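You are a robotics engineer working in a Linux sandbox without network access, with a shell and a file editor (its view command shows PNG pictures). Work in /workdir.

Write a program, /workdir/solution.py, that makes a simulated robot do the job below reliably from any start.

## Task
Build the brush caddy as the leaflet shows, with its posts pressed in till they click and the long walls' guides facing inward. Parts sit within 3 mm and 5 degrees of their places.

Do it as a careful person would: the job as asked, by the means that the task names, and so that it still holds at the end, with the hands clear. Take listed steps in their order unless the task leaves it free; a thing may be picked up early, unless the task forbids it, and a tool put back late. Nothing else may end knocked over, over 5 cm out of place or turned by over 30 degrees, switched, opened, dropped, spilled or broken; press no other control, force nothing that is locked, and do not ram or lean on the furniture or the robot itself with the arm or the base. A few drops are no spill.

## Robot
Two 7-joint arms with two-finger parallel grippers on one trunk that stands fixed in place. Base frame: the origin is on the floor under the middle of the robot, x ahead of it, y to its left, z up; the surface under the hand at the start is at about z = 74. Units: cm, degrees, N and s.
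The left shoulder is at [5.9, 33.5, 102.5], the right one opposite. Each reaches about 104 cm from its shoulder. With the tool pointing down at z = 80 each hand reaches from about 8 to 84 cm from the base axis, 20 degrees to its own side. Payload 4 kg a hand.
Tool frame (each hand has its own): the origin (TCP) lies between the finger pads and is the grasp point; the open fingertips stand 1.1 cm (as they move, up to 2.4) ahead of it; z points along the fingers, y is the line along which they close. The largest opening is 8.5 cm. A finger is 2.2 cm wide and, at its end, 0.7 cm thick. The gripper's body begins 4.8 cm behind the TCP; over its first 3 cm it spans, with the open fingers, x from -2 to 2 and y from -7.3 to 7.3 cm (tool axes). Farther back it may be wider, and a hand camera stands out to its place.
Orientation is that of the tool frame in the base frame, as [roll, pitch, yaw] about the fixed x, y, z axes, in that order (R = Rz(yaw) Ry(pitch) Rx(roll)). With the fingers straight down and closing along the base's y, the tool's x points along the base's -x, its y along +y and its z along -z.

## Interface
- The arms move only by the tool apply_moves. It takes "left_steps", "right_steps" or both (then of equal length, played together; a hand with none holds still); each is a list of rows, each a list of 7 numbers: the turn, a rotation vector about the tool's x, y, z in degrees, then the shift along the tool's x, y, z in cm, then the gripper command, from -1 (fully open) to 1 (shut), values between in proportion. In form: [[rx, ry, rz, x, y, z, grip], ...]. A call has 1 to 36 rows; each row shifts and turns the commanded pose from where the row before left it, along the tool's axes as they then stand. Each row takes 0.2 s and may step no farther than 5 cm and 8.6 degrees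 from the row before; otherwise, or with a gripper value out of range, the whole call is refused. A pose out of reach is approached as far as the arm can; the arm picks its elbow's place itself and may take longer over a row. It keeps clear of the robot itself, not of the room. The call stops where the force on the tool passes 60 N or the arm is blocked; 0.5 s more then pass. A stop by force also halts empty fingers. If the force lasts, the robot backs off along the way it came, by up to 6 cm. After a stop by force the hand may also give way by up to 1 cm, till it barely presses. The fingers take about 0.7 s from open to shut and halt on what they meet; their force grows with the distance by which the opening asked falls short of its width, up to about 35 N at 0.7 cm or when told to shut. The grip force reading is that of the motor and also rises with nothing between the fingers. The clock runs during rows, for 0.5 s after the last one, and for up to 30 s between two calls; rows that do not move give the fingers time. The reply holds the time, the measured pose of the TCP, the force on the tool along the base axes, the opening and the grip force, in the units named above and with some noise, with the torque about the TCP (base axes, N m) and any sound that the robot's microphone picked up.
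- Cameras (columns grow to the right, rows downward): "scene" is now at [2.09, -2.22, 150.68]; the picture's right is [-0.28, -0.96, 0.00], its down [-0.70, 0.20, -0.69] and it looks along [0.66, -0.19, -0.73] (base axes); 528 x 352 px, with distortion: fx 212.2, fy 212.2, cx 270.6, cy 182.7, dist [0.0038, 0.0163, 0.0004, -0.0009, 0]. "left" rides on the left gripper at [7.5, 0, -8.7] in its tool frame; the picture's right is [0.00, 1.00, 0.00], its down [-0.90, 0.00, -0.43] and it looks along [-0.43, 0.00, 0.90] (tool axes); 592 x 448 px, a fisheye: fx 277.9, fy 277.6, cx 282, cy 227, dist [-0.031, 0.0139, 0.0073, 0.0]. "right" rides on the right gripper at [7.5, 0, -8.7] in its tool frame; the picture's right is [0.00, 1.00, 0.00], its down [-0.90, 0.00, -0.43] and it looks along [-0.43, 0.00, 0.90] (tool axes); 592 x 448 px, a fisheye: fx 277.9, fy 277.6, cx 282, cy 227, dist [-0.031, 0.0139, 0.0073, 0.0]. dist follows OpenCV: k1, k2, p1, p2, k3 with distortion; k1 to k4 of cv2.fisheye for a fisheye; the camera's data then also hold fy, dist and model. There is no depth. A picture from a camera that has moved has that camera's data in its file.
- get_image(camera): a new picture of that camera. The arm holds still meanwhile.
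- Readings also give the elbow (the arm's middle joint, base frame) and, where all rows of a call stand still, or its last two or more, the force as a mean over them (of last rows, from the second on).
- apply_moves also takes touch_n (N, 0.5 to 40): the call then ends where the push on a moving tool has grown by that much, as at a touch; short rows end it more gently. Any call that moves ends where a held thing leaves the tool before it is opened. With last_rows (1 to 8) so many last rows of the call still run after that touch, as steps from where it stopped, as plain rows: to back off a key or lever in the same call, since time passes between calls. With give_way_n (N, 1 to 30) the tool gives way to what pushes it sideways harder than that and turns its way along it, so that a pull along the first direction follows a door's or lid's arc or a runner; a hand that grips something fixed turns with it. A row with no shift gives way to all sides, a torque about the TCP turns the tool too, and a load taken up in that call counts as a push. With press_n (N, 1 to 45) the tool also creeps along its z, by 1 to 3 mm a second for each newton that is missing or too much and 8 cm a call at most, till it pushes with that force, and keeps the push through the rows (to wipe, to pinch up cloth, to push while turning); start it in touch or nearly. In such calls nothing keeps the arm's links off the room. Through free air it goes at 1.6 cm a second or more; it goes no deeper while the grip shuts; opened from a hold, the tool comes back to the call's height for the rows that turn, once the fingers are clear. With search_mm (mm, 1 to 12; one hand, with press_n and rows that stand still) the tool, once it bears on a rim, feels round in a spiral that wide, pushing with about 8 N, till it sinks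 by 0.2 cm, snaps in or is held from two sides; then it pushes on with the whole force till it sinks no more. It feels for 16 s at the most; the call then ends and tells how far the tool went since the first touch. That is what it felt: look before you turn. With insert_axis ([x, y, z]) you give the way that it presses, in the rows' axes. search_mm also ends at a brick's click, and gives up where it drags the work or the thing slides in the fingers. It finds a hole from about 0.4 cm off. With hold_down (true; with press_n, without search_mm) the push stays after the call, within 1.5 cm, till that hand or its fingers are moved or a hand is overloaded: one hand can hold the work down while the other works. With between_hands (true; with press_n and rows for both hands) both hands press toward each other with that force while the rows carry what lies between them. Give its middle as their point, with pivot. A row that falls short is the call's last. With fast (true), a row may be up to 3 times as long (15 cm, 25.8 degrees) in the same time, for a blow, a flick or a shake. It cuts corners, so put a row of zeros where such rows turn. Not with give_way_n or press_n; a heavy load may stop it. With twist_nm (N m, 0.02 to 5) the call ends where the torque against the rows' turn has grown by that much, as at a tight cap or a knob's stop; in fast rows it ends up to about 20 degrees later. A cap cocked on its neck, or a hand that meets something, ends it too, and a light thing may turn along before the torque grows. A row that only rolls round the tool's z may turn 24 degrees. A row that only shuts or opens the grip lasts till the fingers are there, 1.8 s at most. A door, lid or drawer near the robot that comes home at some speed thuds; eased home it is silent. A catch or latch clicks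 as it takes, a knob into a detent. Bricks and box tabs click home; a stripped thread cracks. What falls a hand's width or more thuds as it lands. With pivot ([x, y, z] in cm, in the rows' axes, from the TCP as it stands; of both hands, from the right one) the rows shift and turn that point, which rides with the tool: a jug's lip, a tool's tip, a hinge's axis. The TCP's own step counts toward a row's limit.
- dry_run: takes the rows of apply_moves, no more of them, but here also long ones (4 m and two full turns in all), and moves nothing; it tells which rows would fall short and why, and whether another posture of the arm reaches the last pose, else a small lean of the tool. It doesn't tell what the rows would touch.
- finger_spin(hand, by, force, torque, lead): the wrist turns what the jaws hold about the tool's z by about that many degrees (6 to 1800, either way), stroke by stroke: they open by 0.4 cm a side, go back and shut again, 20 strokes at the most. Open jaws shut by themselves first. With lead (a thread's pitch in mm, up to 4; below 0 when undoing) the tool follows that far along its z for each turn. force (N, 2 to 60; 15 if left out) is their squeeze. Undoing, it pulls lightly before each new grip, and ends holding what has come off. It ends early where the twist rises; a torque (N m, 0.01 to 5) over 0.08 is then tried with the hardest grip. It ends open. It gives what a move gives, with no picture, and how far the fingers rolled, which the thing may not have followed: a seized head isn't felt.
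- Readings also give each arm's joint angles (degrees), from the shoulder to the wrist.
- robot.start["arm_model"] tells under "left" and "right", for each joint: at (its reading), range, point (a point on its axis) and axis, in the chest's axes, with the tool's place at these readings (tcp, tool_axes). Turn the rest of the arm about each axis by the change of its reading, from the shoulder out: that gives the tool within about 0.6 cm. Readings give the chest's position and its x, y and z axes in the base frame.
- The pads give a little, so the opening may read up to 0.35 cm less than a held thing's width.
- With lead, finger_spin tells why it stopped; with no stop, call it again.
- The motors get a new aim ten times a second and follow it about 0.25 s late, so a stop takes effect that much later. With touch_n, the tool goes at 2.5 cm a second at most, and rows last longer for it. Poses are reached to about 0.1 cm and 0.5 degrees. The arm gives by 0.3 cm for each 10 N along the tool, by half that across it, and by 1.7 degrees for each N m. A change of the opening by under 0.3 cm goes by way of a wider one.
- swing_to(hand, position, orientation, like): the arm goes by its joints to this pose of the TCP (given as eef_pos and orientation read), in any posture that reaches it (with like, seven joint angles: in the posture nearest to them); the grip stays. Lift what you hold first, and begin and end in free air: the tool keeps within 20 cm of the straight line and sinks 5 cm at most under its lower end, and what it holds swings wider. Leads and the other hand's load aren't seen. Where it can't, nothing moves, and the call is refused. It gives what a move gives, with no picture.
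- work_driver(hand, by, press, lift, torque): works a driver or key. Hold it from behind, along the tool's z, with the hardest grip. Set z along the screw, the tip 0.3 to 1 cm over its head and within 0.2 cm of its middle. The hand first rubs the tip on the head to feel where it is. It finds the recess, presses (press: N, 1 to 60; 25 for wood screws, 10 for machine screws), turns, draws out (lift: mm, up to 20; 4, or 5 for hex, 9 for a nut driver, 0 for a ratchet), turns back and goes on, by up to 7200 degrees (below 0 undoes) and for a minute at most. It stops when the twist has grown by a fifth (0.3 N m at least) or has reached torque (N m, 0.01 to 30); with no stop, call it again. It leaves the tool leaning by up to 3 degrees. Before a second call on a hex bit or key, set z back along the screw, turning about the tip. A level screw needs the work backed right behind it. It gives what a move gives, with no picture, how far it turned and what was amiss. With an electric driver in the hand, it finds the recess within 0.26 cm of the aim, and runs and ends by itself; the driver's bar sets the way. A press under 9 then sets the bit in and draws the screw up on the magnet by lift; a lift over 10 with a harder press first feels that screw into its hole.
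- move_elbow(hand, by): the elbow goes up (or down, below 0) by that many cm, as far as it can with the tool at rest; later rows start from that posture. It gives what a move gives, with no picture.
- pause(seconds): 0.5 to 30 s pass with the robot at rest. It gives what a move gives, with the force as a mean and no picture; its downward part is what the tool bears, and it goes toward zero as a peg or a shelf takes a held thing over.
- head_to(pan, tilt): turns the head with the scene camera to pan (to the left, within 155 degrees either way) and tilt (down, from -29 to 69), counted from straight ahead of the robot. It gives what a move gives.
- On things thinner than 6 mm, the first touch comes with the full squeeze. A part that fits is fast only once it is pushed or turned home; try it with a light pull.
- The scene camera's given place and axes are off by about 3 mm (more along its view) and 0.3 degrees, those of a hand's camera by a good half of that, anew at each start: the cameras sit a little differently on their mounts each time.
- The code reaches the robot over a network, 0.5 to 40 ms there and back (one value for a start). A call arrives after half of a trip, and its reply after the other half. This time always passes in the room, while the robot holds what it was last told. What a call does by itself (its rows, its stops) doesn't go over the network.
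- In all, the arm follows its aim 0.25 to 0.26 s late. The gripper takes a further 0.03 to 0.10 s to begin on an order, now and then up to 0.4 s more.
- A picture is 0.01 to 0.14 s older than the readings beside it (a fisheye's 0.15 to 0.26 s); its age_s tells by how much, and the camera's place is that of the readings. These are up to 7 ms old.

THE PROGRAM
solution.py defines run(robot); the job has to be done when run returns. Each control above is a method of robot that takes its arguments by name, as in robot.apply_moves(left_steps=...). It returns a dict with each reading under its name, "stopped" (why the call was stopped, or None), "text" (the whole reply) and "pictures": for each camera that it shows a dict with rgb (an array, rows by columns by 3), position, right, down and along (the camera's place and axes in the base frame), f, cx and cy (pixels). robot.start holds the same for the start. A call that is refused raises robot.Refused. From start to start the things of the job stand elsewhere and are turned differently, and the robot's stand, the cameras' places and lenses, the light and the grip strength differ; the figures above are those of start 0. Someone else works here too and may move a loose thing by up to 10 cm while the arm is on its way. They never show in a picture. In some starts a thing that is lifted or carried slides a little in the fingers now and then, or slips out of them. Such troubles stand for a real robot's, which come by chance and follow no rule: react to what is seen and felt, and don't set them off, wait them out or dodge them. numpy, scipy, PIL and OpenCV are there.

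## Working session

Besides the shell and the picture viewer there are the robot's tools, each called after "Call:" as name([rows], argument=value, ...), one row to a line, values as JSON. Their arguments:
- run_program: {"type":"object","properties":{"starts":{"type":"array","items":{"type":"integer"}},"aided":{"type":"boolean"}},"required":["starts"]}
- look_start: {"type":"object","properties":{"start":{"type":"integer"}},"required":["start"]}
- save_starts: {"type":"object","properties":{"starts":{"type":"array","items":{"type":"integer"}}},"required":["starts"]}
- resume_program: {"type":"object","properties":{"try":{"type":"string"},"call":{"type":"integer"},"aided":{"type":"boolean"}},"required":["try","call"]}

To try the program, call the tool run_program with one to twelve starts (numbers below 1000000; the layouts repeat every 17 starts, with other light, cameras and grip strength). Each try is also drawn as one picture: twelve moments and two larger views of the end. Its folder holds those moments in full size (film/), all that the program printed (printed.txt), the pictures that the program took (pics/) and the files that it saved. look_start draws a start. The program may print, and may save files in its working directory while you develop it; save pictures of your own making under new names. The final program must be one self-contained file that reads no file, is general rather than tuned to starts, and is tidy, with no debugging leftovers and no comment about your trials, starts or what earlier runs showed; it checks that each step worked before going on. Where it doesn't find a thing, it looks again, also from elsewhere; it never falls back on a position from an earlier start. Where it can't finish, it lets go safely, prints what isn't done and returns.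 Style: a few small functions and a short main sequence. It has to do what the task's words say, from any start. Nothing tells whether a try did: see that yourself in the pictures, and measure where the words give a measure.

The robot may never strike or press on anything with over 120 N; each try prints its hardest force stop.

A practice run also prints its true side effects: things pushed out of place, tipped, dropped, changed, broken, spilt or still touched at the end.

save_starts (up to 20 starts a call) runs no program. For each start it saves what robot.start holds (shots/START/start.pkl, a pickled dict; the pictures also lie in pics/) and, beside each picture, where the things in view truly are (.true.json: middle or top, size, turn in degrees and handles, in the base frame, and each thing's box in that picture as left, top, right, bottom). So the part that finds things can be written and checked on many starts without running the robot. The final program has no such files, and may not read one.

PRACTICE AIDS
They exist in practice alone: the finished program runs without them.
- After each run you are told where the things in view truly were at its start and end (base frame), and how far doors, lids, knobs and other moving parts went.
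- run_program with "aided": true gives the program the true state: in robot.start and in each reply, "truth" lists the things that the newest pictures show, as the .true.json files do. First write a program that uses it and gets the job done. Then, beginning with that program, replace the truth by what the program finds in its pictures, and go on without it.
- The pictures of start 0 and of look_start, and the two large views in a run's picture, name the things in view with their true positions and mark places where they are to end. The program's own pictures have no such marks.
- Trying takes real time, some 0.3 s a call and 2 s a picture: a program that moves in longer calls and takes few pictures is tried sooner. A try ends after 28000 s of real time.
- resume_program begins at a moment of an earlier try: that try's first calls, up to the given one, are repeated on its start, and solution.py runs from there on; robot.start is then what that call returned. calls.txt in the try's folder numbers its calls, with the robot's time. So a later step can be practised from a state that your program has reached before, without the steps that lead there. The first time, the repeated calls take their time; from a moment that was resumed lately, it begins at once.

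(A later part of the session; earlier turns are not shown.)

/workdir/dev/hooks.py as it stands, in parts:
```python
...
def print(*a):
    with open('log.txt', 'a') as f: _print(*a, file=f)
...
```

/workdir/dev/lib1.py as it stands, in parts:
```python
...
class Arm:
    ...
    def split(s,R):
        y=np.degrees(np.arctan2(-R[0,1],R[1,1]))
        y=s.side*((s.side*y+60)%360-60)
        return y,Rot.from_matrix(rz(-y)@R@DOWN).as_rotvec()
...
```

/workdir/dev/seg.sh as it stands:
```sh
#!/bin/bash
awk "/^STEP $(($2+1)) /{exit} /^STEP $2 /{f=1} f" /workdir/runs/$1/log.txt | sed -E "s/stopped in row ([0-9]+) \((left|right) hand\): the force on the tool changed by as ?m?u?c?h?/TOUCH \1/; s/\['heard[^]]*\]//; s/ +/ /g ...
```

Call:
run_program(starts=[48,49,50,51,52,53,54,55,56,57,58,59])

```text
start 48: the program ran to its end; ended at 508 s after 302 calls; force stops 0; side effects: none; picture: runs/032_start48/film.png
truly, at the start (base frame, cm): caddy base middle [60.4, -3.9, 74.8], turned 178.0 degrees; drain grate middle [42.5, 4.2, 74.9], turned 167.0 degrees; long wall panel middle [64.2, 32.0, 78.9], turned -90.0 degrees; end wall panel middle [53.0, 37.8, 78.9], turned -90.0 degrees; long wall panel middle [58.7, 32.0, 78.9], turned -90.0 degrees; end wall panel middle [53.0, 26.2, 78.9], turned -90.0 degrees; dividing panel middle [46.5, 32.0, 78.4], turned -90.0 degrees; top rim middle [52.6, -26.2, 77.0], turned -87.0 degrees; corner post middle [60.2, -16.7, 80.2], turned -87.0 degrees; corner post middle [60.6, -22.7, 80.2], turned -87.0 degrees; corner post middle [60.9, -28.7, 80.2], turned -87.0 degrees; corner post middle [61.3, -34.7, 80.2], turned -87.0 degrees; panel rack middle [54.0, 32.0, 74.9], turned -90.0 degrees; post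 block middle [50.8, -26.3, 75.3], turned -87.0 degrees
truly, at the end (base frame, cm): caddy base middle [60.0, -3.7, 74.8], turned 177.0 degrees; drain grate middle [59.9, -3.7, 75.5], turned -3.0 degrees; long wall panel middle [60.1, -0.1, 79.9], turned -3.0 degrees; end wall panel middle [52.5, -3.4, 79.9], turned -93.0 degrees; long wall panel middle [59.7, -7.3, 79.9], turned 177.0 degrees; end wall panel middle [67.3, -4.2, 79.9], turned -93.0 degrees; dividing panel middle [59.8, -3.7, 80.2], turned -93.0 degrees; top rim middle [60.0, -3.7, 85.0], turned 178.0 degrees; corner post middle [67.6, -0.2, 80.2], turned 177.0 degrees; corner post middle [67.2, -8.0, 80.2], turned -3.0 degrees; corner post middle [52.8, 0.5, 80.2], turned -93.0 degrees; corner post middle [52.4, -7.3, 80.2], turned -93.0 degrees; panel rack middle [54.0, 32.0, 74.9], turned -90.0 degrees; post block middle [50.8, -26.3, 75.3], turned -87.0 degrees
The caddy is built.

start 49: the program ran to its end; ended at 642 s after 377 calls; force stops 0; side effects: none; picture: runs/032_start49/film.png
truly, at the start (base frame, cm): caddy base middle [59.7, 3.4, 74.8], turned -75.0 degrees; drain grate middle [47.1, -18.0, 75.7], turned -92.0 degrees; long wall panel middle [67.2, 32.9, 78.9], turned -89.0 degrees; end wall panel middle [55.8, 38.4, 78.9], turned -89.0 degrees; long wall panel middle [61.7, 32.8, 78.9], turned -89.0 degrees; end wall panel middle [56.1, 26.8, 78.9], turned -89.0 degrees; dividing panel middle [49.4, 32.5, 78.4], turned -89.0 degrees; top rim middle [62.7, -23.4, 77.0], turned -82.0 degrees; corner post middle [69.5, -13.3, 80.2], turned -82.0 degrees; corner post middle [70.3, -19.2, 80.2], turned -82.0 degrees; corner post middle [71.2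, -25.2, 80.2], turned -82.0 degrees; corner post middle [72.1, -31.1, 80.2], turned -82.0 degrees; panel rack middle [56.9, 32.7, 74.9], turned -89.0 degrees; post block middle [60.9, -23.7, 75.3], turned -82.0 degrees
truly, at the end (base frame, cm): caddy base middle [59.1, 3.4, 74.8], turned -74.0 degrees; drain grate middle [59.0, 3.5, 75.5], turned 106.0 degrees; long wall panel middle [62.7, 4.3, 79.9], turned -74.0 degrees; end wall panel middle [57.1, 10.6, 79.9], turned -164.0 degrees; long wall panel middle [55.6, 2.3, 79.9], turned 106.0 degrees; end wall panel middle [61.2, -3.7, 79.9], turned 16.0 degrees; dividing panel middle [59.2, 3.3, 80.2], turned 16.0 degrees; top rim middle [59.1, 3.5, 85.0], turned 106.0 degrees; corner post middle [64.9, -2.7, 80.2], turned -164.0 degrees; corner post middle [57.4, -4.8, 80.2], turned -74.0 degrees; corner post middle [60.8, 11.6, 80.2], turned 16.0 degrees; corner post middle [53.3, 9.4, 80.2], turned -74.0 degrees; panel rack middle [56.8, 32.7, 74.9], turned -88.0 degrees; post block middle [60.9, -23.7, 75.3], turned -82.0 degrees
Looking again, since the divider slipped out.
The caddy is built.

start 50: the program ran to its end; ended at 691 s after 390 calls; force stops 0; side effects: none; picture: runs/032_start50/film.png
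truly, at the start (base frame, cm): caddy base middle [55.0, 4.4, 74.8], turned -83.0 degrees; drain grate middle [55.2, -7.2, 75.7], turned -152.0 degrees; long wall panel middle [64.2, 32.0, 78.9], turned -90.0 degrees; end wall panel middle [53.0, 37.8, 78.9], turned -90.0 degrees; long wall panel middle [58.7, 32.0, 78.9], turned -90.0 degrees; end wall panel middle [53.0, 26.2, 78.9], turned -90.0 degrees; dividing panel middle [46.5, 32.0, 78.4], turned -90.0 degrees; top rim middle [55.8, -26.0, 77.0], turned -90.0 degrees; corner post middle [64.0, -17.0, 80.2], turned -90.0 degrees; corner post middle [64.0, -23.0, 80.2], turned -90.0 degrees; corner post middle [64.0, -29.0, 80.2], turned -90.0 degrees; corner post middle [64.0, -35.0, 80.2], turned -90.0 degrees; panel rack middle [54.0, 32.0, 74.9], turned -90.0 degrees; post block middle [54.0, -26.0, 75.3], turned -90.0 degrees; red napkin middle [86.5, 39.0, 75.8]; yellow dishcloth middle [81.1, 16.5, 76.5]
truly, at the end (base frame, cm): caddy base middle [55.0, 4.4, 74.8], turned -83.0 degrees; drain grate middle [55.1, 4.3, 75.5], turned 97.0 degrees; long wall panel middle [58.6, 4.8, 79.9], turned -83.0 degrees; end wall panel middle [54.1, 11.7, 79.9], turned -173.0 degrees; long wall panel middle [51.4, 3.9, 79.9], turned 97.0 degrees; end wall panel middle [55.9, -3.0, 79.9], turned -173.0 degrees; dividing panel middle [54.9, 4.3, 80.2], turned 7.0 degrees; top rim middle [55.0, 4.3, 85.0], turned 97.0 degrees; corner post middle [59.7, -2.5, 80.2], turned -83.0 degrees; corner post middle [52.0, -3.5, 80.2], turned -83.0 degrees; corner post middle [57.9, 12.2, 80.2], turned -173.0 degrees; corner post middle [50.2, 11.2, 80.2], turned -173.0 degrees; panel rack middle [54.0, 32.0, 74.9], turned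 -90.0 degrees; post block middle [54.0, -26.0, 75.3], turned -90.0 degrees
The caddy is built.

start 51: the program ran to its end; ended at 866 s after 445 calls; force stops 0; side effects: none; picture: runs/032_start51/film.png
truly, at the start (base frame, cm): caddy base middle [55.4, -9.7, 74.8], turned -94.0 degrees; drain grate middle [66.9, -18.2, 75.7], turned -80.0 degrees; long wall panel middle [64.2, 17.0, 78.9], turned -90.0 degrees; end wall panel middle [53.0, 22.8, 78.9], turned -90.0 degrees; long wall panel middle [58.7, 17.0, 78.9], turned -90.0 degrees; end wall panel middle [53.0, 11.2, 78.9], turned -90.0 degrees; dividing panel middle [46.5, 17.0, 78.4], turned -90.0 degrees; top rim middle [58.1, -36.3, 77.0], turned -88.0 degrees; corner post middle [65.9, -27.0, 80.2], turned -88.0 degrees; corner post middle [66.1, -33.0, 80.2], turned -88.0 degrees; corner post middle [66.3, -39.0, 80.2], turned -88.0 degrees; corner post middle [66.5, -45.0, 80.2], turned -88.0 degrees; panel rack middle [54.0, 17.0, 74.9], turned -90.0 degrees; post block middle [56.3, -36.4, 75.3], turned -88.0 degrees; caddy leaflet middle [84.3, -33.9, 87.3], turned -95.0 degrees; yellow dishcloth middle [81.1, 1.5, 76.5]
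truly, at the end (base frame, cm): caddy base middle [55.4, -9.5, 74.8], turned -95.0 degrees; drain grate middle [55.5, -9.5, 75.5], turned 85.0 degrees; long wall panel middle [51.8, -9.2, 79.9], turned 85.0 degrees; end wall panel middle [54.9, -17.0, 79.9], turned 175.0 degrees; long wall panel middle [59.1, -9.8, 79.9], turned -94.0 degrees; end wall panel middle [55.9, -2.2, 79.9], turned -4.0 degrees; dividing panel middle [55.5, -9.5, 80.2], turned 175.0 degrees; top rim middle [55.4, -9.6, 85.0], turned 86.0 degrees; corner post middle [52.1, -1.9, 80.2], turned -5.0 degrees; corner post middle [59.9, -2.5, 80.2], turned -5.0 degrees; corner post middle [51.0, -16.6, 80.2], turned -4.0 degrees; corner post middle [58.7, -17.2, 80.2], turned 85.0 degrees; post block middle [56.1, -36.4, 75.3], turned -88.0 degrees; panel rack middle [53.9, 17.0, 74.9], turned -90.0 degrees
Looking again, since the drain grate slipped out.
Looking again, since the drain grate slipped out.
Looking again, since the post slipped out.
The caddy is built.

start 52: the program ran to its end; ended at 587 s after 349 calls; force stops 0; side effects: none; picture: runs/032_start52/film.png
truly, at the start (base frame, cm): caddy base middle [48.4, -11.8, 74.8], turned -6.0 degrees; drain grate middle [48.6, -51.3, 75.7], turned 14.0 degrees; long wall panel middle [59.2, 22.0, 78.9], turned -90.0 degrees; end wall panel middle [48.0, 27.8, 78.9], turned -90.0 degrees; long wall panel middle [53.7, 22.0, 78.9], turned -90.0 degrees; end wall panel middle [48.0, 16.2, 78.9], turned -90.0 degrees; dividing panel middle [41.5, 22.0, 78.4], turned -90.0 degrees; top rim middle [48.8, -34.7, 77.0], turned -95.0 degrees; corner post middle [57.8, -26.5, 80.2], turned -95.0 degrees; corner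 post middle [57.2, -32.5, 80.2], turned -95.0 degrees; corner post middle [56.7, -38.5, 80.2], turned -95.0 degrees; corner post middle [56.1, -44.4, 80.2], turned -95.0 degrees; panel rack middle [49.0, 22.0, 74.9], turned -90.0 degrees; post block middle [47.0, -34.6, 75.3], turned -95.0 degrees; yellow dishcloth middle [76.1, 6.5, 76.5]; caddy leaflet middle [79.3, -27.8, 87.3], turned -95.0 degrees
truly, at the end (base frame, cm): caddy base middle [48.4, -12.0, 74.8], turned -6.0 degrees; drain grate middle [48.4, -12.1, 75.5], turned -6.0 degrees; long wall panel middle [48.7, -8.4, 79.9], turned -6.0 degrees; end wall panel middle [41.0, -11.2, 79.9], turned -96.0 degrees; long wall panel middle [47.9, -15.7, 79.9], turned 174.0 degrees; end wall panel middle [55.7, -12.9, 79.9], turned 84.0 degrees; dividing panel middle [48.3, -12.0, 80.2], turned 84.0 degrees; top rim middle [48.3, -12.0, 85.0], turned 174.0 degrees; corner post middle [56.2, -8.9, 80.2], turned -96.0 degrees; corner post middle [55.4, -16.7, 80.2], turned -97.0 degrees; corner post middle [41.5, -7.4, 80.2], turned -6.0 degrees; corner post middle [40.6, -15.1, 80.2], turned -96.0 degrees; post block middle [47.0, -34.6, 75.3], turned -95.0 degrees; panel rack middle [49.0, 22.0, 74.9], turned -90.0 degrees; caddy leaflet middle [79.3, -27.8, 87.3], turned -95.0 degrees
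The caddy is built.

start 53: the program ran to its end; ended at 541 s after 343 calls; force stops 0; side effects: none; picture: runs/032_start53/film.png
truly, at the start (base frame, cm): caddy base middle [47.4, -0.6, 74.8], turned -74.0 degrees; drain grate middle [39.3, 0.0, 76.1], turned -119.0 degrees; long wall panel middle [58.4, 28.4, 78.9], turned -88.0 degrees; end wall panel middle [46.9, 33.8, 78.9], turned -88.0 degrees; long wall panel middle [52.9, 28.2, 78.9], turned -88.0 degrees; end wall panel middle [47.3, 22.2, 78.9], turned -88.0 degrees; dividing panel middle [40.6, 27.8, 78.4], turned -88.0 degrees; top rim middle [55.5, -30.1, 77.0], turned -90.0 degrees; corner post middle [63.7, -21.1, 80.2], turned -90.0 degrees; corner post middle [63.7, -27.1, 80.2], turned -90.0 degrees; corner post middle [63.6, -33.1, 80.2], turned -90.0 degrees; corner post middle [63.6, -39.1, 80.2], turned -90.0 degrees; panel rack middle [48.1, 28.1, 74.9], turned -88.0 degrees; post block middle [53.7, -30.1, 75.3], turned -90.0 degrees; caddy leaflet middle [80.1, -26.8, 87.3], turned -90.0 degrees; red napkin middle [81.5, 34.0, 75.8]
truly, at the end (base frame, cm): caddy base middle [47.5, -0.6, 74.8], turned -74.0 degrees; drain grate middle [47.6, -0.5, 75.5], turned -74.0 degrees; long wall panel middle [51.0, 0.5, 79.9], turned -74.0 degrees; end wall panel middle [45.5, 6.5, 79.9], turned -164.0 degrees; long wall panel middle [44.0, -1.6, 79.9], turned 106.0 degrees; end wall panel middle [49.6, -7.6, 79.9], turned -164.0 degrees; dividing panel middle [47.5, -0.6, 80.2], turned 16.0 degrees; top rim middle [47.5, -0.5, 85.0], turned -74.0 degrees; corner post middle [53.3, -6.6, 80.2], turned -74.0 degrees; corner post middle [45.8, -8.8, 80.2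], turned -74.0 degrees; corner post middle [49.2, 7.6, 80.2], turned -74.0 degrees; corner post middle [41.7, 5.4, 80.2], turned -163.0 degrees; panel rack middle [48.0, 28.1, 74.9], turned -88.0 degrees; post block middle [53.7, -30.1, 75.3], turned -90.0 degrees; caddy leaflet middle [80.1, -26.8, 87.3], turned -90.0 degrees
The caddy is built.

start 54: the program ran to its end; ended at 511 s after 304 calls; force stops 0; side effects: none; picture: runs/032_start54/film.png
truly, at the start (base frame, cm): caddy base middle [58.6, -9.5, 74.8], turned 108.0 degrees; drain grate middle [74.0, -54.6, 75.7], turned 77.0 degrees; long wall panel middle [74.2, 22.0, 78.9], turned -90.0 degrees; end wall panel middle [63.0, 27.8, 78.9], turned -90.0 degrees; long wall panel middle [68.7, 22.0, 78.9], turned -90.0 degrees; end wall panel middle [63.0, 16.2, 78.9], turned -90.0 degrees; dividing panel middle [56.5, 22.0, 78.4], turned -90.0 degrees; top rim middle [65.8, -36.0, 77.0], turned -90.0 degrees; corner post middle [74.0, -27.0, 80.2], turned -90.0 degrees; corner post middle [74.0, -33.0, 80.2], turned -90.0 degrees; corner post middle [74.0, -39.0, 80.2], turned -90.0 degrees; corner post middle [74.0, -45.0, 80.2], turned -90.0 degrees; panel rack middle [64.0, 22.0, 74.9], turned -90.0 degrees
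truly, at the end (base frame, cm): caddy base middle [58.9, -9.5, 74.8], turned 108.0 degrees; drain grate middle [59.0, -9.4, 75.5], turned 108.0 degrees; long wall panel middle [62.5, -8.3, 79.9], turned -72.0 degrees; end wall panel middle [56.5, -2.4, 79.9], turned -162.0 degrees; long wall panel middle [55.5, -10.6, 79.9], turned 108.0 degrees; end wall panel middle [61.2, -16.5, 79.9], turned 18.0 degrees; dividing panel middle [58.9, -9.5, 80.2], turned -162.0 degrees; top rim middle [59.0, -9.4, 85.0], turned -72.0 degrees; corner post middle [64.9, -15.3, 80.2], turned -72.0 degrees; corner post middle [57.5, -17.7, 80.2], turned -72.0 degrees; corner post middle [60.3, -1.2, 80.2], turned 18.0 degrees; corner post middle [52.9, -3.7, 80.2], turned -162.0 degrees; post block middle [64.0, -36.0, 75.3], turned -90.0 degrees; panel rack middle [64.0, 22.0, 74.9], turned -90.0 degrees
The caddy is built.

start 55: the program ran to its end; ended at 525 s after 311 calls; force stops 0; side effects: none; picture: runs/032_start55/film.png
truly, at the start (base frame, cm): caddy base middle [55.4, 3.0, 74.8], turned 126.0 degrees; drain grate middle [46.9, -33.2, 76.5], turned -179.0 degrees; long wall panel middle [69.2, 32.0, 78.9], turned -90.0 degrees; end wall panel middle [58.0, 37.8, 78.9], turned -90.0 degrees; long wall panel middle [63.7, 32.0, 78.9], turned -90.0 degrees; end wall panel middle [58.0, 26.2, 78.9], turned -90.0 degrees; dividing panel middle [51.5, 32.0, 78.4], turned -90.0 degrees; top rim middle [59.0, -26.6, 77.0], turned -85.0 degrees; corner post middle [66.3, -16.8, 80.2], turned -85.0 degrees; corner post middle [66.8, -22.8, 80.2], turned -85.0 degrees; corner post middle [67.4, -28.8, 80.2], turned -85.0 degrees; corner post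 middle [68.0, -34.7, 80.2], turned -85.0 degrees; panel rack middle [59.0, 32.0, 74.9], turned -90.0 degrees; post block middle [57.2, -26.7, 75.3], turned -85.0 degrees; caddy leaflet middle [89.4, -15.9, 87.3], turned -93.0 degrees; yellow dishcloth middle [86.1, 16.5, 76.5]
truly, at the end (base frame, cm): caddy base middle [55.6, 3.0, 74.8], turned 127.0 degrees; drain grate middle [55.6, 3.0, 75.5], turned 127.0 degrees; long wall panel middle [58.5, 5.3, 79.9], turned -53.0 degrees; end wall panel middle [51.2, 8.9, 79.9], turned -143.0 degrees; long wall panel middle [52.6, 0.9, 79.9], turned 127.0 degrees; end wall panel middle [60.0, -2.8, 79.9], turned 36.0 degrees; dividing panel middle [55.7, 3.1, 80.2], turned 37.0 degrees; top rim middle [55.6, 3.0, 85.0], turned 127.0 degrees; corner post middle [63.1, -0.6, 80.2], turned -144.0 degrees; corner post middle [56.8, -5.2, 80.2], turned -53.0 degrees; corner post middle [54.3, 11.3, 80.2], turned 37.0 degrees; corner post middle [48.0, 6.7, 80.2], turned -53.0 degrees; panel rack middle [59.0, 32.0, 74.9], turned -90.0 degrees; post block middle [57.2, -26.7, 75.3], turned -85.0 degrees
The caddy is built.

start 56: the program ran to its end; ended at 740 s after 433 calls; force stops 0; side effects: none; picture: runs/032_start56/film.png
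truly, at the start (base frame, cm): caddy base middle [51.9, -1.9, 74.8], turned -70.0 degrees; drain grate middle [49.5, -7.3, 76.5], turned -13.0 degrees; long wall panel middle [63.4, 28.2, 78.9], turned -87.0 degrees; end wall panel middle [51.9, 33.4, 78.9], turned -87.0 degrees; long wall panel middle [57.9, 27.9, 78.9], turned -87.0 degrees; end wall panel middle [52.5, 21.8, 78.9], turned -87.0 degrees; dividing panel middle [45.7, 27.2, 78.4], turned -87.0 degrees; top rim middle [56.5, -30.4, 77.0], turned -69.0 degrees; corner post middle [60.9, -19.0, 80.2], turned -69.0 degrees; corner post middle [63.1, -24.6, 80.2], turned -69.0 degrees; corner post middle [65.3, -30.2, 80.2], turned -69.0 degrees; corner post middle [67.4, -35.8, 80.2], turned -69.0 degrees; panel rack middle [53.2, 27.7, 74.9], turned -87.0 degrees; post block middle [54.8, -31.0, 75.3], turned -69.0 degrees; yellow dishcloth middle [81.1, 11.4, 76.5]
truly, at the end (base frame, cm): caddy base middle [52.1, -1.8, 74.8], turned -71.0 degrees; drain grate middle [52.1, -1.7, 75.5], turned -71.0 degrees; long wall panel middle [55.5, -0.5, 79.9], turned -71.0 degrees; end wall panel middle [49.7, 5.3, 79.9], turned -161.0 degrees; long wall panel middle [48.7, -2.9, 79.9], turned 109.0 degrees; end wall panel middle [54.6, -8.7, 79.9], turned -160.0 degrees; dividing panel middle [52.2, -1.7, 80.2], turned -161.0 degrees; top rim middle [52.1, -1.7, 85.0], turned -71.0 degrees; corner post middle [58.3, -7.4, 80.2], turned -71.0 degrees; corner post middle [50.9, -10.0, 80.2], turned -71.0 degrees; corner post middle [53.3, 6.5, 80.2], turned -71.0 degrees; corner post middle [46.0, 3.9, 80.2], turned -71.0 degrees; panel rack middle [53.2, 27.7, 74.9], turned -87.0 degrees; post block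 middle [54.8, -31.0, 75.3], turned -69.0 degrees
Looking again, since the divider slipped out.
Looking again, since the top rim slipped out.
The caddy is built.

start 57: the program ran to its end; ended at 488 s after 294 calls; force stops 0; side effects: none; picture: runs/032_start57/film.png
truly, at the start (base frame, cm): caddy base middle [49.5, -8.7, 74.8], turned 173.0 degrees; drain grate middle [47.8, -5.0, 76.5], turned -159.0 degrees; long wall panel middle [64.2, 22.0, 78.9], turned -90.0 degrees; end wall panel middle [53.0, 27.8, 78.9], turned -90.0 degrees; long wall panel middle [58.7, 22.0, 78.9], turned -90.0 degrees; end wall panel middle [53.0, 16.2, 78.9], turned -90.0 degrees; dividing panel middle [46.5, 22.0, 78.4], turned -90.0 degrees; top rim middle [57.3, -35.3, 77.0], turned -86.0 degrees; corner post middle [64.9, -25.7, 80.2], turned -86.0 degrees; corner post middle [65.3, -31.7, 80.2], turned -86.0 degrees; corner post middle [65.7, -37.7, 80.2], turned -86.0 degrees; corner post middle [66.0, -43.7, 80.2], turned -86.0 degrees; post block middle [55.5, -35.4, 75.3], turned -86.0 degrees; panel rack middle [54.0, 22.0, 74.9], turned -90.0 degrees; caddy leaflet middle [86.6, -30.6, 87.3], turned -88.0 degrees
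truly, at the end (base frame, cm): caddy base middle [49.5, -8.6, 74.8], turned 173.0 degrees; drain grate middle [49.5, -8.6, 75.5], turned 173.0 degrees; long wall panel middle [49.9, -5.0, 79.9], turned -7.0 degrees; end wall panel middle [42.2, -7.9, 79.9], turned -97.0 degrees; long wall panel middle [49.1, -12.2, 79.9], turned 173.0 degrees; end wall panel middle [56.9, -9.4, 79.9], turned -97.0 degrees; dividing panel middle [49.4, -8.6, 80.2], turned 84.0 degrees; top rim middle [49.5, -8.7, 85.0], turned -7.0 degrees; corner post middle [57.3, -5.6, 80.2], turned -97.0 degrees; corner post middle [56.4, -13.4, 80.2], turned -97.0 degrees; corner post middle [42.6, -3.9, 80.2], turned -7.0 degrees; corner post middle [41.7, -11.7, 80.2], turned -96.0 degrees; post block middle [55.5, -35.4, 75.3], turned -86.0 degrees; panel rack middle [54.0, 22.0, 74.9], turned -90.0 degrees
The caddy is built.

start 58: the program ran to its end; ended at 671 s after 371 calls; force stops 0; side effects: none; picture: runs/032_start58/film.png
truly, at the start (base frame, cm): caddy base middle [50.4, -10.6, 74.8], turned -89.0 degrees; drain grate middle [52.7, -21.7, 76.5], turned 59.0 degrees; long wall panel middle [59.2, 17.0, 78.9], turned -90.0 degrees; end wall panel middle [48.0, 22.8, 78.9], turned -90.0 degrees; long wall panel middle [53.7, 17.0, 78.9], turned -90.0 degrees; end wall panel middle [48.0, 11.2, 78.9], turned -90.0 degrees; dividing panel middle [41.5, 17.0, 78.4], turned -90.0 degrees; top rim middle [50.8, -39.6, 77.0], turned -89.0 degrees; corner post middle [58.8, -30.5, 80.2], turned -89.0 degrees; corner post middle [58.9, -36.5, 80.2], turned -89.0 degrees; corner post middle [59.0, -42.5, 80.2], turned -89.0 degrees; corner post middle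 [59.1, -48.5, 80.2], turned -89.0 degrees; panel rack middle [49.0, 17.0, 74.9], turned -90.0 degrees; post block middle [49.0, -39.7, 75.3], turned -89.0 degrees; yellow dishcloth middle [76.1, 1.5, 76.5]; caddy leaflet middle [78.1, -40.1, 87.3], turned -92.0 degrees
truly, at the end (base frame, cm): caddy base middle [50.1, -10.6, 74.8], turned -89.0 degrees; drain grate middle [50.1, -10.6, 75.5], turned -89.0 degrees; long wall panel middle [53.9, -10.5, 79.9], turned -89.0 degrees; end wall panel middle [50.1, -3.2, 79.9], turned -179.0 degrees; long wall panel middle [46.5, -10.7, 79.9], turned 91.0 degrees; end wall panel middle [50.3, -18.0, 79.9], turned 1.0 degrees; dividing panel middle [50.3, -10.7, 80.2], turned 1.0 degrees; top rim middle [50.2, -10.7, 85.0], turned -89.0 degrees; corner post middle [54.2, -17.9, 80.2], turned -89.0 degrees; corner post middle [46.4, -18.1, 80.2], turned -88.0 degrees; corner post middle [53.9, -3.1, 80.2], turned -179.0 degrees; corner post middle [46.1, -3.3, 80.2], turned -179.0 degrees; post block middle [49.0, -39.7, 75.3], turned -89.0 degrees; panel rack middle [49.0, 17.0, 74.9], turned -90.0 degrees; caddy leaflet middle [78.1, -40.1, 87.3], turned -92.0 degrees
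Looking again, since the end wall slipped out.
The caddy is built.

start 59: the program ran to its end; ended at 595 s after 345 calls; force stops 0; side effects: none; picture: runs/032_start59/film.png
truly, at the start (base frame, cm): caddy base middle [57.4, 3.5, 74.8], turned -169.0 degrees; drain grate middle [70.6, 1.3, 75.8], turned -2.0 degrees; long wall panel middle [74.2, 32.0, 78.9], turned -90.0 degrees; end wall panel middle [63.0, 37.8, 78.9], turned -90.0 degrees; long wall panel middle [68.7, 32.0, 78.9], turned -90.0 degrees; end wall panel middle [63.0, 26.2, 78.9], turned -90.0 degrees; dividing panel middle [56.5, 32.0, 78.4], turned -90.0 degrees; top rim middle [66.2, -21.8, 77.0], turned -104.0 degrees; corner post middle [76.3, -15.1, 80.2], turned -104.0 degrees; corner post middle [74.9, -20.9, 80.2], turned -104.0 degrees; corner post middle [73.4, -26.7, 80.2], turned -104.0 degrees; corner post middle [72.0, -32.6, 80.2], turned -104.0 degrees; panel rack middle [64.0, 32.0, 74.9], turned -90.0 degrees
truly, at the end (base frame, cm): caddy base middle [57.3, 3.8, 74.8], turned -168.0 degrees; drain grate middle [57.3, 3.9, 75.5], turned 12.0 degrees; long wall panel middle [56.6, 7.4, 79.9], turned 12.0 degrees; end wall panel middle [50.0, 2.2, 79.9], turned -78.0 degrees; long wall panel middle [58.1, 0.3, 79.9], turned -168.0 degrees; end wall panel middle [64.6, 5.3, 79.9], turned -79.0 degrees; dividing panel middle [57.3, 3.9, 80.2], turned 102.0 degrees; top rim middle [57.4, 3.9, 85.0], turned 12.0 degrees; corner post middle [65.4, 1.5, 80.2], turned -78.0 degrees; corner post middle [63.8, 9.1, 80.2], turned -168.0 degrees; corner post middle [49.3, 6.1, 80.2], turned -78.0 degrees; corner post middle [50.9, -1.6, 80.2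], turned -78.0 degrees; panel rack middle [64.0, 32.0, 74.9], turned -90.0 degrees; post block middle [64.4, -21.4, 75.3], turned -104.0 degrees
The caddy is built.
```

```bash
cd /workdir; cp solution.py dev/solution_032.py; ls runs/032_start50; tail -n 3 runs/032_start50/calls.txt; cat > dev/check.py <<'E'
# rows: x y z turn for base, grate, long, end, long, end, divider, rim, 4 posts
import sys,numpy as np
want=[(0,0,75.5),(0,3.65,79.9),(7.4,0,79.9),(0,3.65,79.9),(7.4,0,79.9),(0,0,80.2),(0,0,85.0)]+[(7.4,3.9,80.2)]*4
for l in sys.stdin:
    n,*v=l.split(); v=np.array(v,float).reshape(-1,4); a=np.radians(v[0,3]); R=np.array([[np.cos(a),np.sin(a)],[-np.sin(a),np.cos(a)]])
    xy=(v[1:,:2]-v[0,:2])@R.T; e=np.linalg.norm(np.c_[abs(xy),v[1:,2]]-want,axis=1); t=abs((v[1:,3]-v[0,3]+45)%90-45)
    inward=[abs((v[i+1,3]-v[0,3]-(0 if xy[i,1]>0 else 180)+180)%360-180)<5 for i in (1,3)]
    print(n,'worst mm',round(10*e.max(),1),'worst deg',t.max(),'guides inward',all(inward))
E
python3 dev/check.py <<'E'
48 60.0 -3.7 74.8 177 59.9 -3.7 75.5 -3 60.1 -0.1 79.9 -3 52.5 -3.4 79.9 -93 59.7 -7.3 79.9 177 67.3 -4.2 79.9 -93 59.8 -3.7 80.2 -93 60.0 -3.7 85.0 178 67.6 -0.2 80.2 177 67.2 -8.0 80.2 -3 52.8 0.5 80.2 -93 52.4 -7.3 80.2 -93
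49 59.1 3.4 74.8 -74 59.0 3.5 75.5 106 62.7 4.3 79.9 -74 57.1 10.6 79.9 -164 55.6 2.3 79.9 106 61.2 -3.7 79.9 16 59.2 3.3 80.2 16 59.1 3.5 85.0 106 64.9 -2.7 80.2 -164 57.4 -4.8 80.2 -74 60.8 11.6 80.2 16 53.3 9.4 80.2 -74
50 55.0 4.4 74.8 -83 55.1 4.3 75.5 97 58.6 4.8 79.9 -83 54.1 11.7 79.9 -173 51.4 3.9 79.9 97 55.9 -3.0 79.9 -173 54.9 4.3 80.2 7 55.0 4.3 85.0 97 59.7 -2.5 80.2 -83 52.0 -3.5 80.2 -83 57.9 12.2 80.2 -173 50.2 11.2 80.2 -173
51 55.4 -9.5 74.8 -95 55.5 -9.5 75.5 85 51.8 -9.2 79.9 85 54.9 -17.0 79.9 175 59.1 -9.8 79.9 -94 55.9 -2.2 79.9 -4 55.5 -9.5 80.2 175 55.4 -9.6 85.0 86 52.1 -1.9 80.2 -5 59.9 -2.5 80.2 -5 51.0 -16.6 80.2 -4 58.7 -17.2 80.2 85
52 48.4 -12.0 74.8 -6 48.4 -12.1 75.5 -6 48.7 -8.4 79.9 -6 41.0 -11.2 79.9 -96 47.9 -15.7 79.9 174 55.7 -12.9 79.9 84 48.3 -12.0 80.2 84 48.3 -12.0 85.0 174 56.2 -8.9 80.2 -96 55.4 -16.7 80.2 -97 41.5 -7.4 80.2 -6 40.6 -15.1 80.2 -96
53 47.5 -0.6 74.8 -74 47.6 -0.5 75.5 -74 51.0 0.5 79.9 -74 45.5 6.5 79.9 -164 44.0 -1.6 79.9 106 49.6 -7.6 79.9 -164 47.5 -0.6 80.2 16 47.5 -0.5 85.0 -74 53.3 -6.6 80.2 -74 45.8 -8.8 80.2 -74 49.2 7.6 80.2 -74 41.7 5.4 80.2 -163
54 58.9 -9.5 74.8 108 59.0 -9.4 75.5 108 62.5 -8.3 79.9 -72 56.5 -2.4 79.9 -162 55.5 -10.6 79.9 108 61.2 -16.5 79.9 18 58.9 -9.5 80.2 -162 59.0 -9.4 85.0 -72 64.9 -15.3 80.2 -72 57.5 -17.7 80.2 -72 60.3 -1.2 80.2 18 52.9 -3.7 80.2 -162
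55 55.6 3.0 74.8 127 55.6 3.0 75.5 127 58.5 5.3 79.9 -53 51.2 8.9 79.9 -143 52.6 0.9 79.9 127 60.0 -2.8 79.9 36 55.7 3.1 80.2 37 55.6 3.0 85.0 127 63.1 -0.6 80.2 -144 56.8 -5.2 80.2 -53 54.3 11.3 80.2 37 48.0 6.7 80.2 -53
56 52.1 -1.8 74.8 -71 52.1 -1.7 75.5 -71 55.5 -0.5 79.9 -71 49.7 5.3 79.9 -161 48.7 -2.9 79.9 109 54.6 -8.7 79.9 -160 52.2 -1.7 80.2 -161 52.1 -1.7 85.0 -71 58.3 -7.4 80.2 -71 50.9 -10.0 80.2 -71 53.3 6.5 80.2 -71 46.0 3.9 80.2 -71
57 49.5 -8.6 74.8 173 49.5 -8.6 75.5 173 49.9 -5.0 79.9 -7 42.2 -7.9 79.9 -97 49.1 -12.2 79.9 173 56.9 -9.4 79.9 -97 49.4 -8.6 80.2 84 49.5 -8.7 85.0 -7 57.3 -5.6 80.2 -97 56.4 -13.4 80.2 -97 42.6 -3.9 80.2 -7 41.7 -11.7 80.2 -96
58 50.1 -10.6 74.8 -89 50.1 -10.6 75.5 -89 53.9 -10.5 79.9 -89 50.1 -3.2 79.9 -179 46.5 -10.7 79.9 91 50.3 -18.0 79.9 1 50.3 -10.7 80.2 1 50.2 -10.7 85.0 -89 54.2 -17.9 80.2 -89 46.4 -18.1 80.2 -88 53.9 -3.1 80.2 -179 46.1 -3.3 80.2 -179
59 57.3 3.8 74.8 -168 57.3 3.9 75.5 12 56.6 7.4 79.9 12 50.0 2.2 79.9 -78 58.1 0.3 79.9 -168 64.6 5.3 79.9 -79 57.3 3.9 80.2 102 57.4 3.9 85.0 12 65.4 1.5 80.2 -78 63.8 9.1 80.2 -168 49.3 6.1 80.2 -78 50.9 -1.6 80.2 -78
E
```

```text
calls.txt
film
film.png
pics
printed.txt
solution.py
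388 687.6 s get_image
389 687.6 s get_image
390 691.0 s apply_moves
48 worst mm 2.0 worst deg 1.0 guides inward True
49 worst mm 1.4 worst deg 0.0 guides inward True
50 worst mm 1.4 worst deg 0.0 guides inward True
51 worst mm 1.9 worst deg 1.0 guides inward True
52 worst mm 1.4 worst deg 1.0 guides inward True
53 worst mm 1.4 worst deg 1.0 guides inward True
54 worst mm 1.5 worst deg 0.0 guides inward True
55 worst mm 1.5 worst deg 1.0 guides inward True
56 worst mm 1.6 worst deg 1.0 guides inward True
57 worst mm 2.1 worst deg 1.0 guides inward True
58 worst mm 2.2 worst deg 1.0 guides inward True
59 worst mm 1.4 worst deg 1.0 guides inward True
```

```bash
cd /workdir; f(){ dev/seg.sh $1 $2 150 | grep -vE "^ look|search|best .* 1 (True|False) .* .*\[.* .*\]|placed" | awk '/apply/{ if ($0 ~ /TOUCH|heard|stopped/ || prev ~ /TOUCH/ || $0 ~ /apply \[1\]/) print; prev=$0; next}{print; prev=$0}' | head -$3; }; echo "== 1/8"; f 031_start1 8 42; echo "== 12/9"; f 031_start12 9 42
```

```text
== 1/8
STEP 8 end wall after call 590
 grip left [-0. 0. 7.63 0. -0. 0. ] 0.4 [43.83 -7.86 40.17 65.75]
 #598 t1339.7 apply [1] l [47.98, 27.64, 82.24] F[-0.1, 0.6, 0.6] w0.4 
DROP 9 13
 #601 t1346.2 apply [13] l [41.05, -11.8, 94.91] F[0.0, 0.2, 0.3] w1.87 {'heard': 'thud'} 
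Looking again, since the end wall slipped out.
 near end wall True 0.94 [41.97 -1.7 74.24 90.82 -0.95 87.22] 29.4
 near end wall True 0.95 [41.97 -1.71 74.22 90.55 -1.19 87.21] 66.8
 best end wall 2 False 0.07 [ 41.08 -11.99 75.57 -0. -0. 85.93] [0. 0.] 1.0
 grip left [ 0. 0.92 2.19 0. -78.55 -90. ] 6.6 [ 57.54 -39.06 57.68 140.44]
 #657 t1502.2 apply [9]  l [45.19, -2.18, 81.22] F[0.4, 0.0, 1.2] w8.48 TOUCH 3 
 #658 t1503.7 apply [1] l [45.42, -2.36, 82.0] F[0.1, 0.1, 13.3] w0.04 
 #659 t1505.8 apply [1] l [45.38, -2.3, 81.93] F[-0.3, 1.1, -0.4] w8.28 
Looking again, since the end wall was not gripped.
 near end wall True 0.95 [41.96 -1.73 74.23 90.5 -1.9 87.24] 30.7
 best end wall 2 False 0.06 [ 41.02 -11.7 75.57 -0. -0. 87.6 ] [0. 0.] 0.7
 grip left [ 0. 0.78 2.52 0. -56.5 -90. ] 6.6 [ 66.97 -33.56 90.08 148.1 ]
 #698 t1600.0 apply [4] l [47.11, -2.78, 81.76] F[-13.2, 6.6, 40.2] w8.51 {'heard': 'pop, pop, pop'} 
 #699 t1601.0 apply [11]  l [47.28, -2.86, 81.82] F[-1.1, 0.5, 4.3] w8.35 TOUCH 3 
 #700 t1602.4 apply [1] l [47.58, -3.05, 82.54] F[3.4, 0.1, 13.9] w0.0 
 #701 t1604.8 apply [1] l [47.62, -3.1, 82.52] F[0.4, 1.2, -0.6] w8.31 
Looking again, since the end wall was not gripped.
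 #706 t1614.0 swing [0] {'hand': 'left'} l [44.99, 22.05, 105.01] F[0.0, -0.3, 0.9] w8.36 
 #707 t1625.0 swing [0] {'hand': 'right'} r [44.97, -22.0, 104.96] F[-0.2, 0.0, -0.1] w8.52 
 near end wall True 0.95 [41.96 -1.73 74.24 90.57 -1.78 87.27] 32.1
 best end wall 2 False 0.07 [ 41.06 -11.96 75.57 -0. -0. 87.34] [0. 0.] 0.6
 grip left [ 0. 0.86 2.37 -0. -66.57 -90. ] 6.6 [ 62.85 -35.8 75.07 145.89]
 #743 t1709.6 apply [10]  l [46.66, -2.6, 81.46] F[-1.0, 1.0, 2.4] w8.36 TOUCH 3 
 #744 t1711.2 apply [1] l [47.01, -2.55, 82.09] F[2.7, 2.1, 12.8] w0.0 
 #745 t1713.6 apply [1] l [46.96, -2.58, 82.13] F[0.6, -0.2, -0.9] w8.29 
Looking again, since the end wall was not gripped.
 near end wall True 0.94 [41.96 -1.72 74.22 90.46 -1.66 87.17] 39.4
 best end wall 2 False 0.05 [ 41.06 -11.96 75.57 -0. -0. 87.3 ] [0. 0.] 0.8
 grip left [ 0. 0.86 2.38 -0. 66.46 90. ] 6.6 [ 62.79 -35.83 74.95 -33.81]
 #785 t1806.4 apply [10]  l [46.49, -2.73, 81.56] F[-0.4, 0.6, 4.8] w8.37 TOUCH 3 
 #786 t1808.2 apply [1] l [46.85, -2.69, 82.19] F[1.3, 1.3, 14.6] w0.0 
 #787 t1810.7 apply [1] l [46.9, -2.74, 82.27] F[0.4, -0.4, 0.5] w8.31 
Looking again, since the end wall was not gripped.
 near end wall True 0.95 [41.97 -1.73 74.22 90.5 -1.67 87.24] 34.2
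 best end wall 2 False 0.04 [ 41.06 -11.98 75.57 -0. -0. 87.29] [0. 0.] 0.5
 grip left [ 0. 0.78 2.52 0. 56.5 90. ] 6.6 [ 66.9 -33.54 89.87 -31.59]
 #827 t1904.3 apply [11]  l [47.52, -2.78, 81.72] F[0.4, 0.2, 6.4] w8.37 TOUCH 3 
== 12/9
STEP 9 divider after call 645
 grip left [-0. 0. 6.73 0. -0. 0. ] 0.4 [ 38.63 -0.13 33.75 -108.92]
 #653 t1470.7 apply [1] l [43.31, 33.43, 81.37] F[0.8, 0.1, 0.4] w0.4 
DROP 8 13
 #656 t1476.5 apply [13] l [53.36, 8.97, 97.82] F[0.2, -0.3, -1.0] w1.9 {'heard': 'thud'} 
Looking again, since the divider slipped out.
 #667 t1500.5 swing [0] {'hand': 'left'} l [56.03, 41.99, 103.0] F[0.2, -0.6, 0.1] w8.49 
 near divider True 0.94 [ 52.2 15.56 74.22 90.21 -0.61 -102.75] 20.3
 near divider True 0.92 [ 52.2 15.56 74.21 90.31 -0.28 -102.77] 30.9
 best divider 2 False 0.2 [ 55.7 6.1 76.37 0. -0. 167.33] [0.21 0.05] 1.0
 grip right [ 0. 0.7 2.01 -0. -66.31 -90. ] 7.2 [ 61.53 58.54 50.52 -95.84]
 #718 t1639.6 apply [8]  r [49.6, 16.68, 77.03] F[-1.0, -0.5, 2.4] w8.54 TOUCH 7 
 #719 t1641.2 apply [1] r [49.84, 17.38, 78.38] F[0.7, 4.6, 18.0] w0.01 
 #720 t1643.1 apply [1] r [49.89, 17.37, 78.37] F[-0.1, 0.3, -0.2] w8.49 
Looking again, since the divider was not gripped.
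 near divider True 0.82 [ 51.12 13.82 74.13 89.57 -0.42 -91.68] 15.0
 best divider 2 False 0.16 [ 55.69 6.1 76.37 0. -0. 167.31] [0.08 0. ] 0.6
 grip right [ 0. 0.75 1.86 0. 77.57 90. ] 7.2 [ 60.5 52.27 47.32 110.96]
 #764 t1733.9 apply [8]  r [48.79, 14.08, 76.98] F[-1.1, -0.1, 2.5] w8.53 TOUCH 7 
 #765 t1735.5 apply [1] r [48.76, 14.55, 78.31] F[-0.6, 5.5, 19.2] w0.0 
 #766 t1737.8 apply [1] r [48.73, 14.5, 78.33] F[0.6, 0.4, -0.3] w8.52 
Looking again, since the divider was not gripped.
 #779 t1763.1 swing [0] {'hand': 'left'} l [55.97, 41.96, 103.03] F[0.7, -1.1, -1.2] w8.49 
 near divider True 0.81 [ 50.59 11.24 74.14 89.71 -0.51 -87.81] 16.1
 best divider 2 False 0.19 [ 55.91 5.14 76.37 0. -0. 169.53] [0.23 0.02] 0.7
 grip right [ 0. 0.75 1.86 0. 77.71 90. ] 7.2 [ 57.76 50.82 42.43 113.82]
 #811 t1847.0 apply [8]  r [48.45, 11.38, 77.05] F[0.2, -0.2, 2.1] w8.52 TOUCH 5 
 #812 t1848.5 apply [1] r [48.48, 11.95, 78.33] F[0.6, 4.7, 16.6] w0.0 
 #813 t1850.5 apply [1] r [48.5, 11.95, 78.28] F[-0.4, 0.1, -0.3] w8.52 
Looking again, since the divider was not gripped.
 near divider True 0.79 [ 50.5 8.99 74.14 89.69 -0.16 -78.53] 13.8
 near divider True 0.81 [ 50.5 8.99 74.15 89.88 -0.25 -78.54] 32.1
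 best divider 2 False 0.16 [ 56.46 3.43 76.37 0. -0. 172.22] [0.08 0.2 ] 1.1
 grip right [ 0. 0.75 1.86 0. 77.88 90. ] 7.2 [ 54.92 48.34 36.35 123.32]
 #876 t2002.0 apply [8]  r [48.43, 8.53, 77.06] F[0.3, -0.9, 1.4] w8.52 TOUCH 5 
 #877 t2003.5 apply [1] r [48.32, 9.16, 78.33] F[-1.9, 4.1, 20.3] w0.0 
 #878 t2005.4 apply [1] r [48.31, 9.13, 78.35] F[0.2, -0.2, 0.6] w8.53 
Looking again, since the divider was not gripped.
 near divider True 0.8 [ 50.71 6.31 74.13 89.76 -0.47 -69.14] 15.0
 best divider 2 False 0.12 [ 57.33 1.43 76.37 0. -0. 173.38] [0.11 0.1 ] 0.7
 grip left [ 0. 0.75 1.86 0. 77.76 90. ] 7.2 [ 47.65 -38.98 32.07 88.22]
 #921 t2095.5 apply [8]  l [48.32, 5.52, 77.09] F[0.2, 0.8, 2.0] w8.5 TOUCH 4 
```

```bash
cd /workdir; f(){ dev/seg.sh $1 $2 150 | grep -vE "^ look|search|best .* 1 (True|False) .* .*\[.* .*\]|placed" | awk '/apply/{ if ($0 ~ /TOUCH|heard|stopped/ || prev ~ /TOUCH/ || $0 ~ /apply \[1\]/) print; prev=$0; next}{print; prev=$0}' | head -$3; }; echo "== 14/2"; f 031_start14 2 24; echo "== 4/8"; f 031_start4 8 10;  echo "== 1/6"; f 031_start1 6 26; echo "== 12/8"; f 031_start12 8 26
```

```text
== 14/2
STEP 2 post after call 121
 grip right [ 0. 0.13 8.01 0. 12. 90. ] 2.0 [ 58.07 17.62 62.85 -119.72]
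 #129 t337.3 apply [1] r [60.62, -22.71, 83.5] F[-0.2, 0.4, 1.0] w1.99 
DROP 13 14
 #132 t344.7 apply [14] r [68.01, -8.48, 95.87] F[0.0, 1.1, 1.1] w3.51 {'heard': 'thud'} 
Looking again, since the post slipped out.
 near post True 0.71 [ 67.19 -8.72 85.48 179.69 -0.21 91.01] 47.2
 near post True 0.76 [ 67.2 -8.74 85.51 179.82 -0.33 91.19] 75.5
 grip right [ 0. -0.33 0.91 180. -11.82 -90. ] 2.0 [ 61.04 24.14 52.26 -34.4 ]
 #176 t496.8 apply [1] r [66.95, -8.62, 84.54] F[-0.3, -0.5, 0.0] w2.01 
 best post 21 False 0.41 [ 50.35 -3.96 99.78 -132.28 75.05 -64.22] [0.53 0.16] 1.4
 best post 21 False 0.41 [ 50.35 -3.96 99.78 -132.28 75.05 -64.22] [0.53 0.16] 1.5
 best post 21 True 0.48 [ 49.99 -4.02 99.73 -132.27 74.45 -66.25] [0.6 0.23] 1.6
 grip left [ -0.26 0. 8.17 0. -24. 0. ] 2.0 [ 57.97 -1.91 87.22 143.07]
 #188 t525.9 apply [1] l [53.41, 3.43, 98.63] F[1.0, -0.6, 0.6] w2.01 
 #189 t526.8 apply [1] r [50.99, -3.2, 99.66] F[0.1, -0.3, -0.3] w3.7 
 best post 5 False 0.28 [67.93 -8.14 88.2 0.09 -0.3 -2.16] [0.15 0.41] 0.3
 best post 5 False 0.28 [67.93 -8.14 88.2 0.09 -0.3 -2.16] [0.15 0.41] 0.3
 best post 5 True 0.54 [67.96 -8.23 88.82 -0.4 -0.54 -2.38] [0.52 0.46] 0.3
 #196 t538.6 apply [1] l [67.29, -8.07, 95.97] F[-0.3, -0.9, 0.3] w2.01 
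 #201 t551.7 apply [9] {'touch_n': 10} l [67.35, -8.12, 83.69] F[-1.2, -0.3, 1.5] w2.01 TOUCH 8 
 #202 t554.1 apply [9] {'touch_n': 25} l [67.46, -8.15, 83.65] F[-1.9, 2.2, 13.9] w2.01 
down [ 0.17 -0.11 0.45 -0.04 -0.24 0.36] False
 best post 5 False 0.3 [67.81 -8.38 88.33 -0.31 0.16 -2.44] [0.22 0.35] 0.3
== 4/8
STEP 8 end wall after call 586
 grip left [-0. 0. 7.63 0. -0. 0. ] 0.4 [53.4 4.69 50.84 83.02]
 #594 t1421.9 apply [1] l [58.07, 37.77, 82.23] F[-0.4, -0.7, -0.9] w0.38 
DROP 8 10
 #597 t1427.8 apply [10] l [50.97, 8.86, 94.74] F[0.4, 0.5, 0.4] w1.89 {'heard': 'thud'} 
Looking again, since the end wall slipped out.
 #598 t1435.6 apply [36, 36] l [42.33, 23.14, 108.42] F[0.7, 0.0, 0.5] w8.51 r [42.56, -22.83, 108.21] F[0.0, -1.1, -0.3] w8.51 {'heard': 'thud, thud'
 near end wall False 0.02 [50.96 8.87 87.11 0.1 0.1 36.7 ] 28.4
 near end wall False 0.02 [50.96 8.87 87.11 0.1 0.1 36.7 ] 28.8
Looking again, since the end wall was not found.
== 1/6
STEP 6 long wall after call 326
 grip left [-0. 0.25 7.64 0. -0. 0. ] 0.9 [ 55.62 -12.2 53.55 67.6 ]
 #334 t730.0 apply [1] l [59.15, 21.98, 82.16] F[2.9, 0.3, -0.1] w0.88 
DROP 7 12
 #337 t735.4 apply [12] l [47.61, -7.13, 98.96] F[0.4, 0.0, 0.5] w2.39 {'heard': 'thud'} 
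Looking again, since the long wall slipped out.
 near long wall True 0.97 [ 44.91 -4.17 75.65 -97.2 -3.76 -33.88] 39.6
 near long wall True 0.98 [ 44.91 -4.17 75.65 -97.16 -3.75 -33.9 ] 65.3
 best long wall 2 False 0.01 [ 48.81 -8. 75.56 -0. 0. 173.9 ] [0. 0.] 1.2
 grip left [ -4.98 -0.39 4.3 -90. 0. -176.22] 8.6 [ 48.6 -35.48 35.1 -4.58]
 #399 t900.1 apply [8]  l [43.27, 2.26, 75.65] F[0.0, 0.3, 0.7] w8.58 TOUCH 7 
 #400 t901.4 apply [4] {'touch_n': 15} l [43.3, 2.22, 75.61] F[-1.2, 3.6, 9.6] w8.58 
 #401 t903.1 apply [1] l [43.84, 2.36, 76.49] F[1.0, 10.7, 26.8] w5.19 
 #402 t905.8 apply [1] l [44.05, 2.53, 76.94] F[-0.3, 0.1, 0.4] w8.51 
Looking again, since the long wall was not gripped.
 near long wall True 0.97 [ 45.54 -6.54 75.84 -98.93 -2.83 -20.7 ] 42.0
 best long wall 2 False 0.03 [ 48.78 -8.62 75.56 -0. 0. 175.83] [0. 0.03] 0.6
 grip right [ 4.96 -0.39 4.3 90. 0. -9.13] 8.6 [55.02 40.87 50.67 97.03]
 #446 t1002.8 apply [7]  r [51.66, -4.19, 76.19] F[0.0, -0.3, 1.6] w8.62 TOUCH 7 
 #447 t1003.9 apply [3] {'touch_n': 15} r [51.7, -4.15, 76.17] F[-0.6, -0.3, 5.4] w8.62 
 #448 t1004.8 apply [1] r [51.7, -4.15, 76.2] F[-1.1, -0.2, 4.8] w8.62 
 #453 t1020.1 swing [0] {'hand': 'right'} r [55.32, 1.89, 102.27] F[-0.1, 0.2, -0.3] w8.62 
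 best long wall 21 True 0.84 [ 54.97 -2.77 97.88 -65.07 -26.49 38.7 ] [0.71 0.84] 2.3
 grip left [-0. 0.25 7.64 0. -0. 0. ] 0.9 [ 27.19 -31.81 47.52 -51.38]
 #460 t1026.0 apply [1] l [37.22, 11.58, 109.08] F[0.2, -0.6, 0.0] w0.02 
 #461 t1027.1 apply [1] l [37.22, 11.58, 109.08] F[0.1, -0.6, -0.8] w2.61 
== 12/8
STEP 8 end wall after call 433
 grip left [-0. 0. 7.63 0. -0. 0. ] 0.4 [45.67 7.09 42.12 82.97]
 #441 t987.2 apply [1] l [49.97, 38.97, 82.31] F[-0.8, 1.0, -0.3] w0.39 
DROP 10 13
Looking again, since the end wall slipped out.
 near end wall True 0.97 [ 52.78 -4.09 75.8 -89.95 -0.3 130.8 ] 34.6
 near end wall True 0.98 [ 52.77 -4.1 75.8 -90.02 -0.21 130.78] 63.4
 best end wall 2 False 0.12 [ 51.86 -2.73 75.56 0. -0. 164.58] [0.37 0. ] 0.7
 grip left [ 0. -0.78 2.53 0. -56.02 90. ] 6.6 [ 59.87 -57.75 63.32 -125.56]
 #504 t1155.5 apply [7]  l [49.93, -6.87, 78.58] F[-0.7, -2.8, -0.5] w8.5 TOUCH 7 
 #505 t1157.0 apply [1] l [49.99, -6.68, 78.59] F[-0.4, -0.6, 0.3] w0.0 
 #506 t1158.6 apply [1] l [49.98, -6.72, 78.6] F[0.7, -1.4, -0.3] w8.24 
Looking again, since the end wall was not gripped.
 near end wall True 0.97 [ 52.91 -4.08 75.81 -89.99 -0.3 130.37] 35.2
 best end wall 2 False 0.07 [ 52. -2.33 75.56 0. -0. 164.12] [0.11 0. ] 0.7
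 grip left [ 0. -0.78 2.53 0. 55.99 -90. ] 6.6 [ 59.86 -57.6 63.2 54.76]
 #552 t1264.1 apply [1] l [51.46, -5.54, 76.91] F[-0.1, -0.2, 6.4] w6.8 
 best end wall 21 False 0.24 [ 52.83 1.19 94.9 -19.87 1.7 143.54] [0.06 0.45] 1.6
 best end wall 21 True 0.87 [ 53.22 1.37 94.08 -20.52 7.36 143.65] [0.78 0.81] 1.8
 grip right [ -0.41 0. 8.08 0. -34. 0. ] 0.4 [ 59.61 18.73 73.17 -45.5 ]
 #560 t1281.7 apply [7]  r [49.75, -1.64, 105.9] F[0.2, -0.7, 0.2] w2.12 TOUCH 4 
 #561 t1282.7 apply [1] r [49.66, -1.56, 105.95] F[-0.2, 0.6, 0.6] w0.01 
 #562 t1283.6 apply [1] r [49.67, -1.63, 105.88] F[0.1, -1.3, 0.3] w2.08 
 #569 t1300.7 apply [1] l [50.66, -6.24, 76.93] F[0.4, -0.2, 0.2] w8.31 
Looking again, since the end wall was not gripped.
 near end wall True 0.97 [ 52.81 -4.18 75.84 -90.27 -0.74 131.23] 33.7
```

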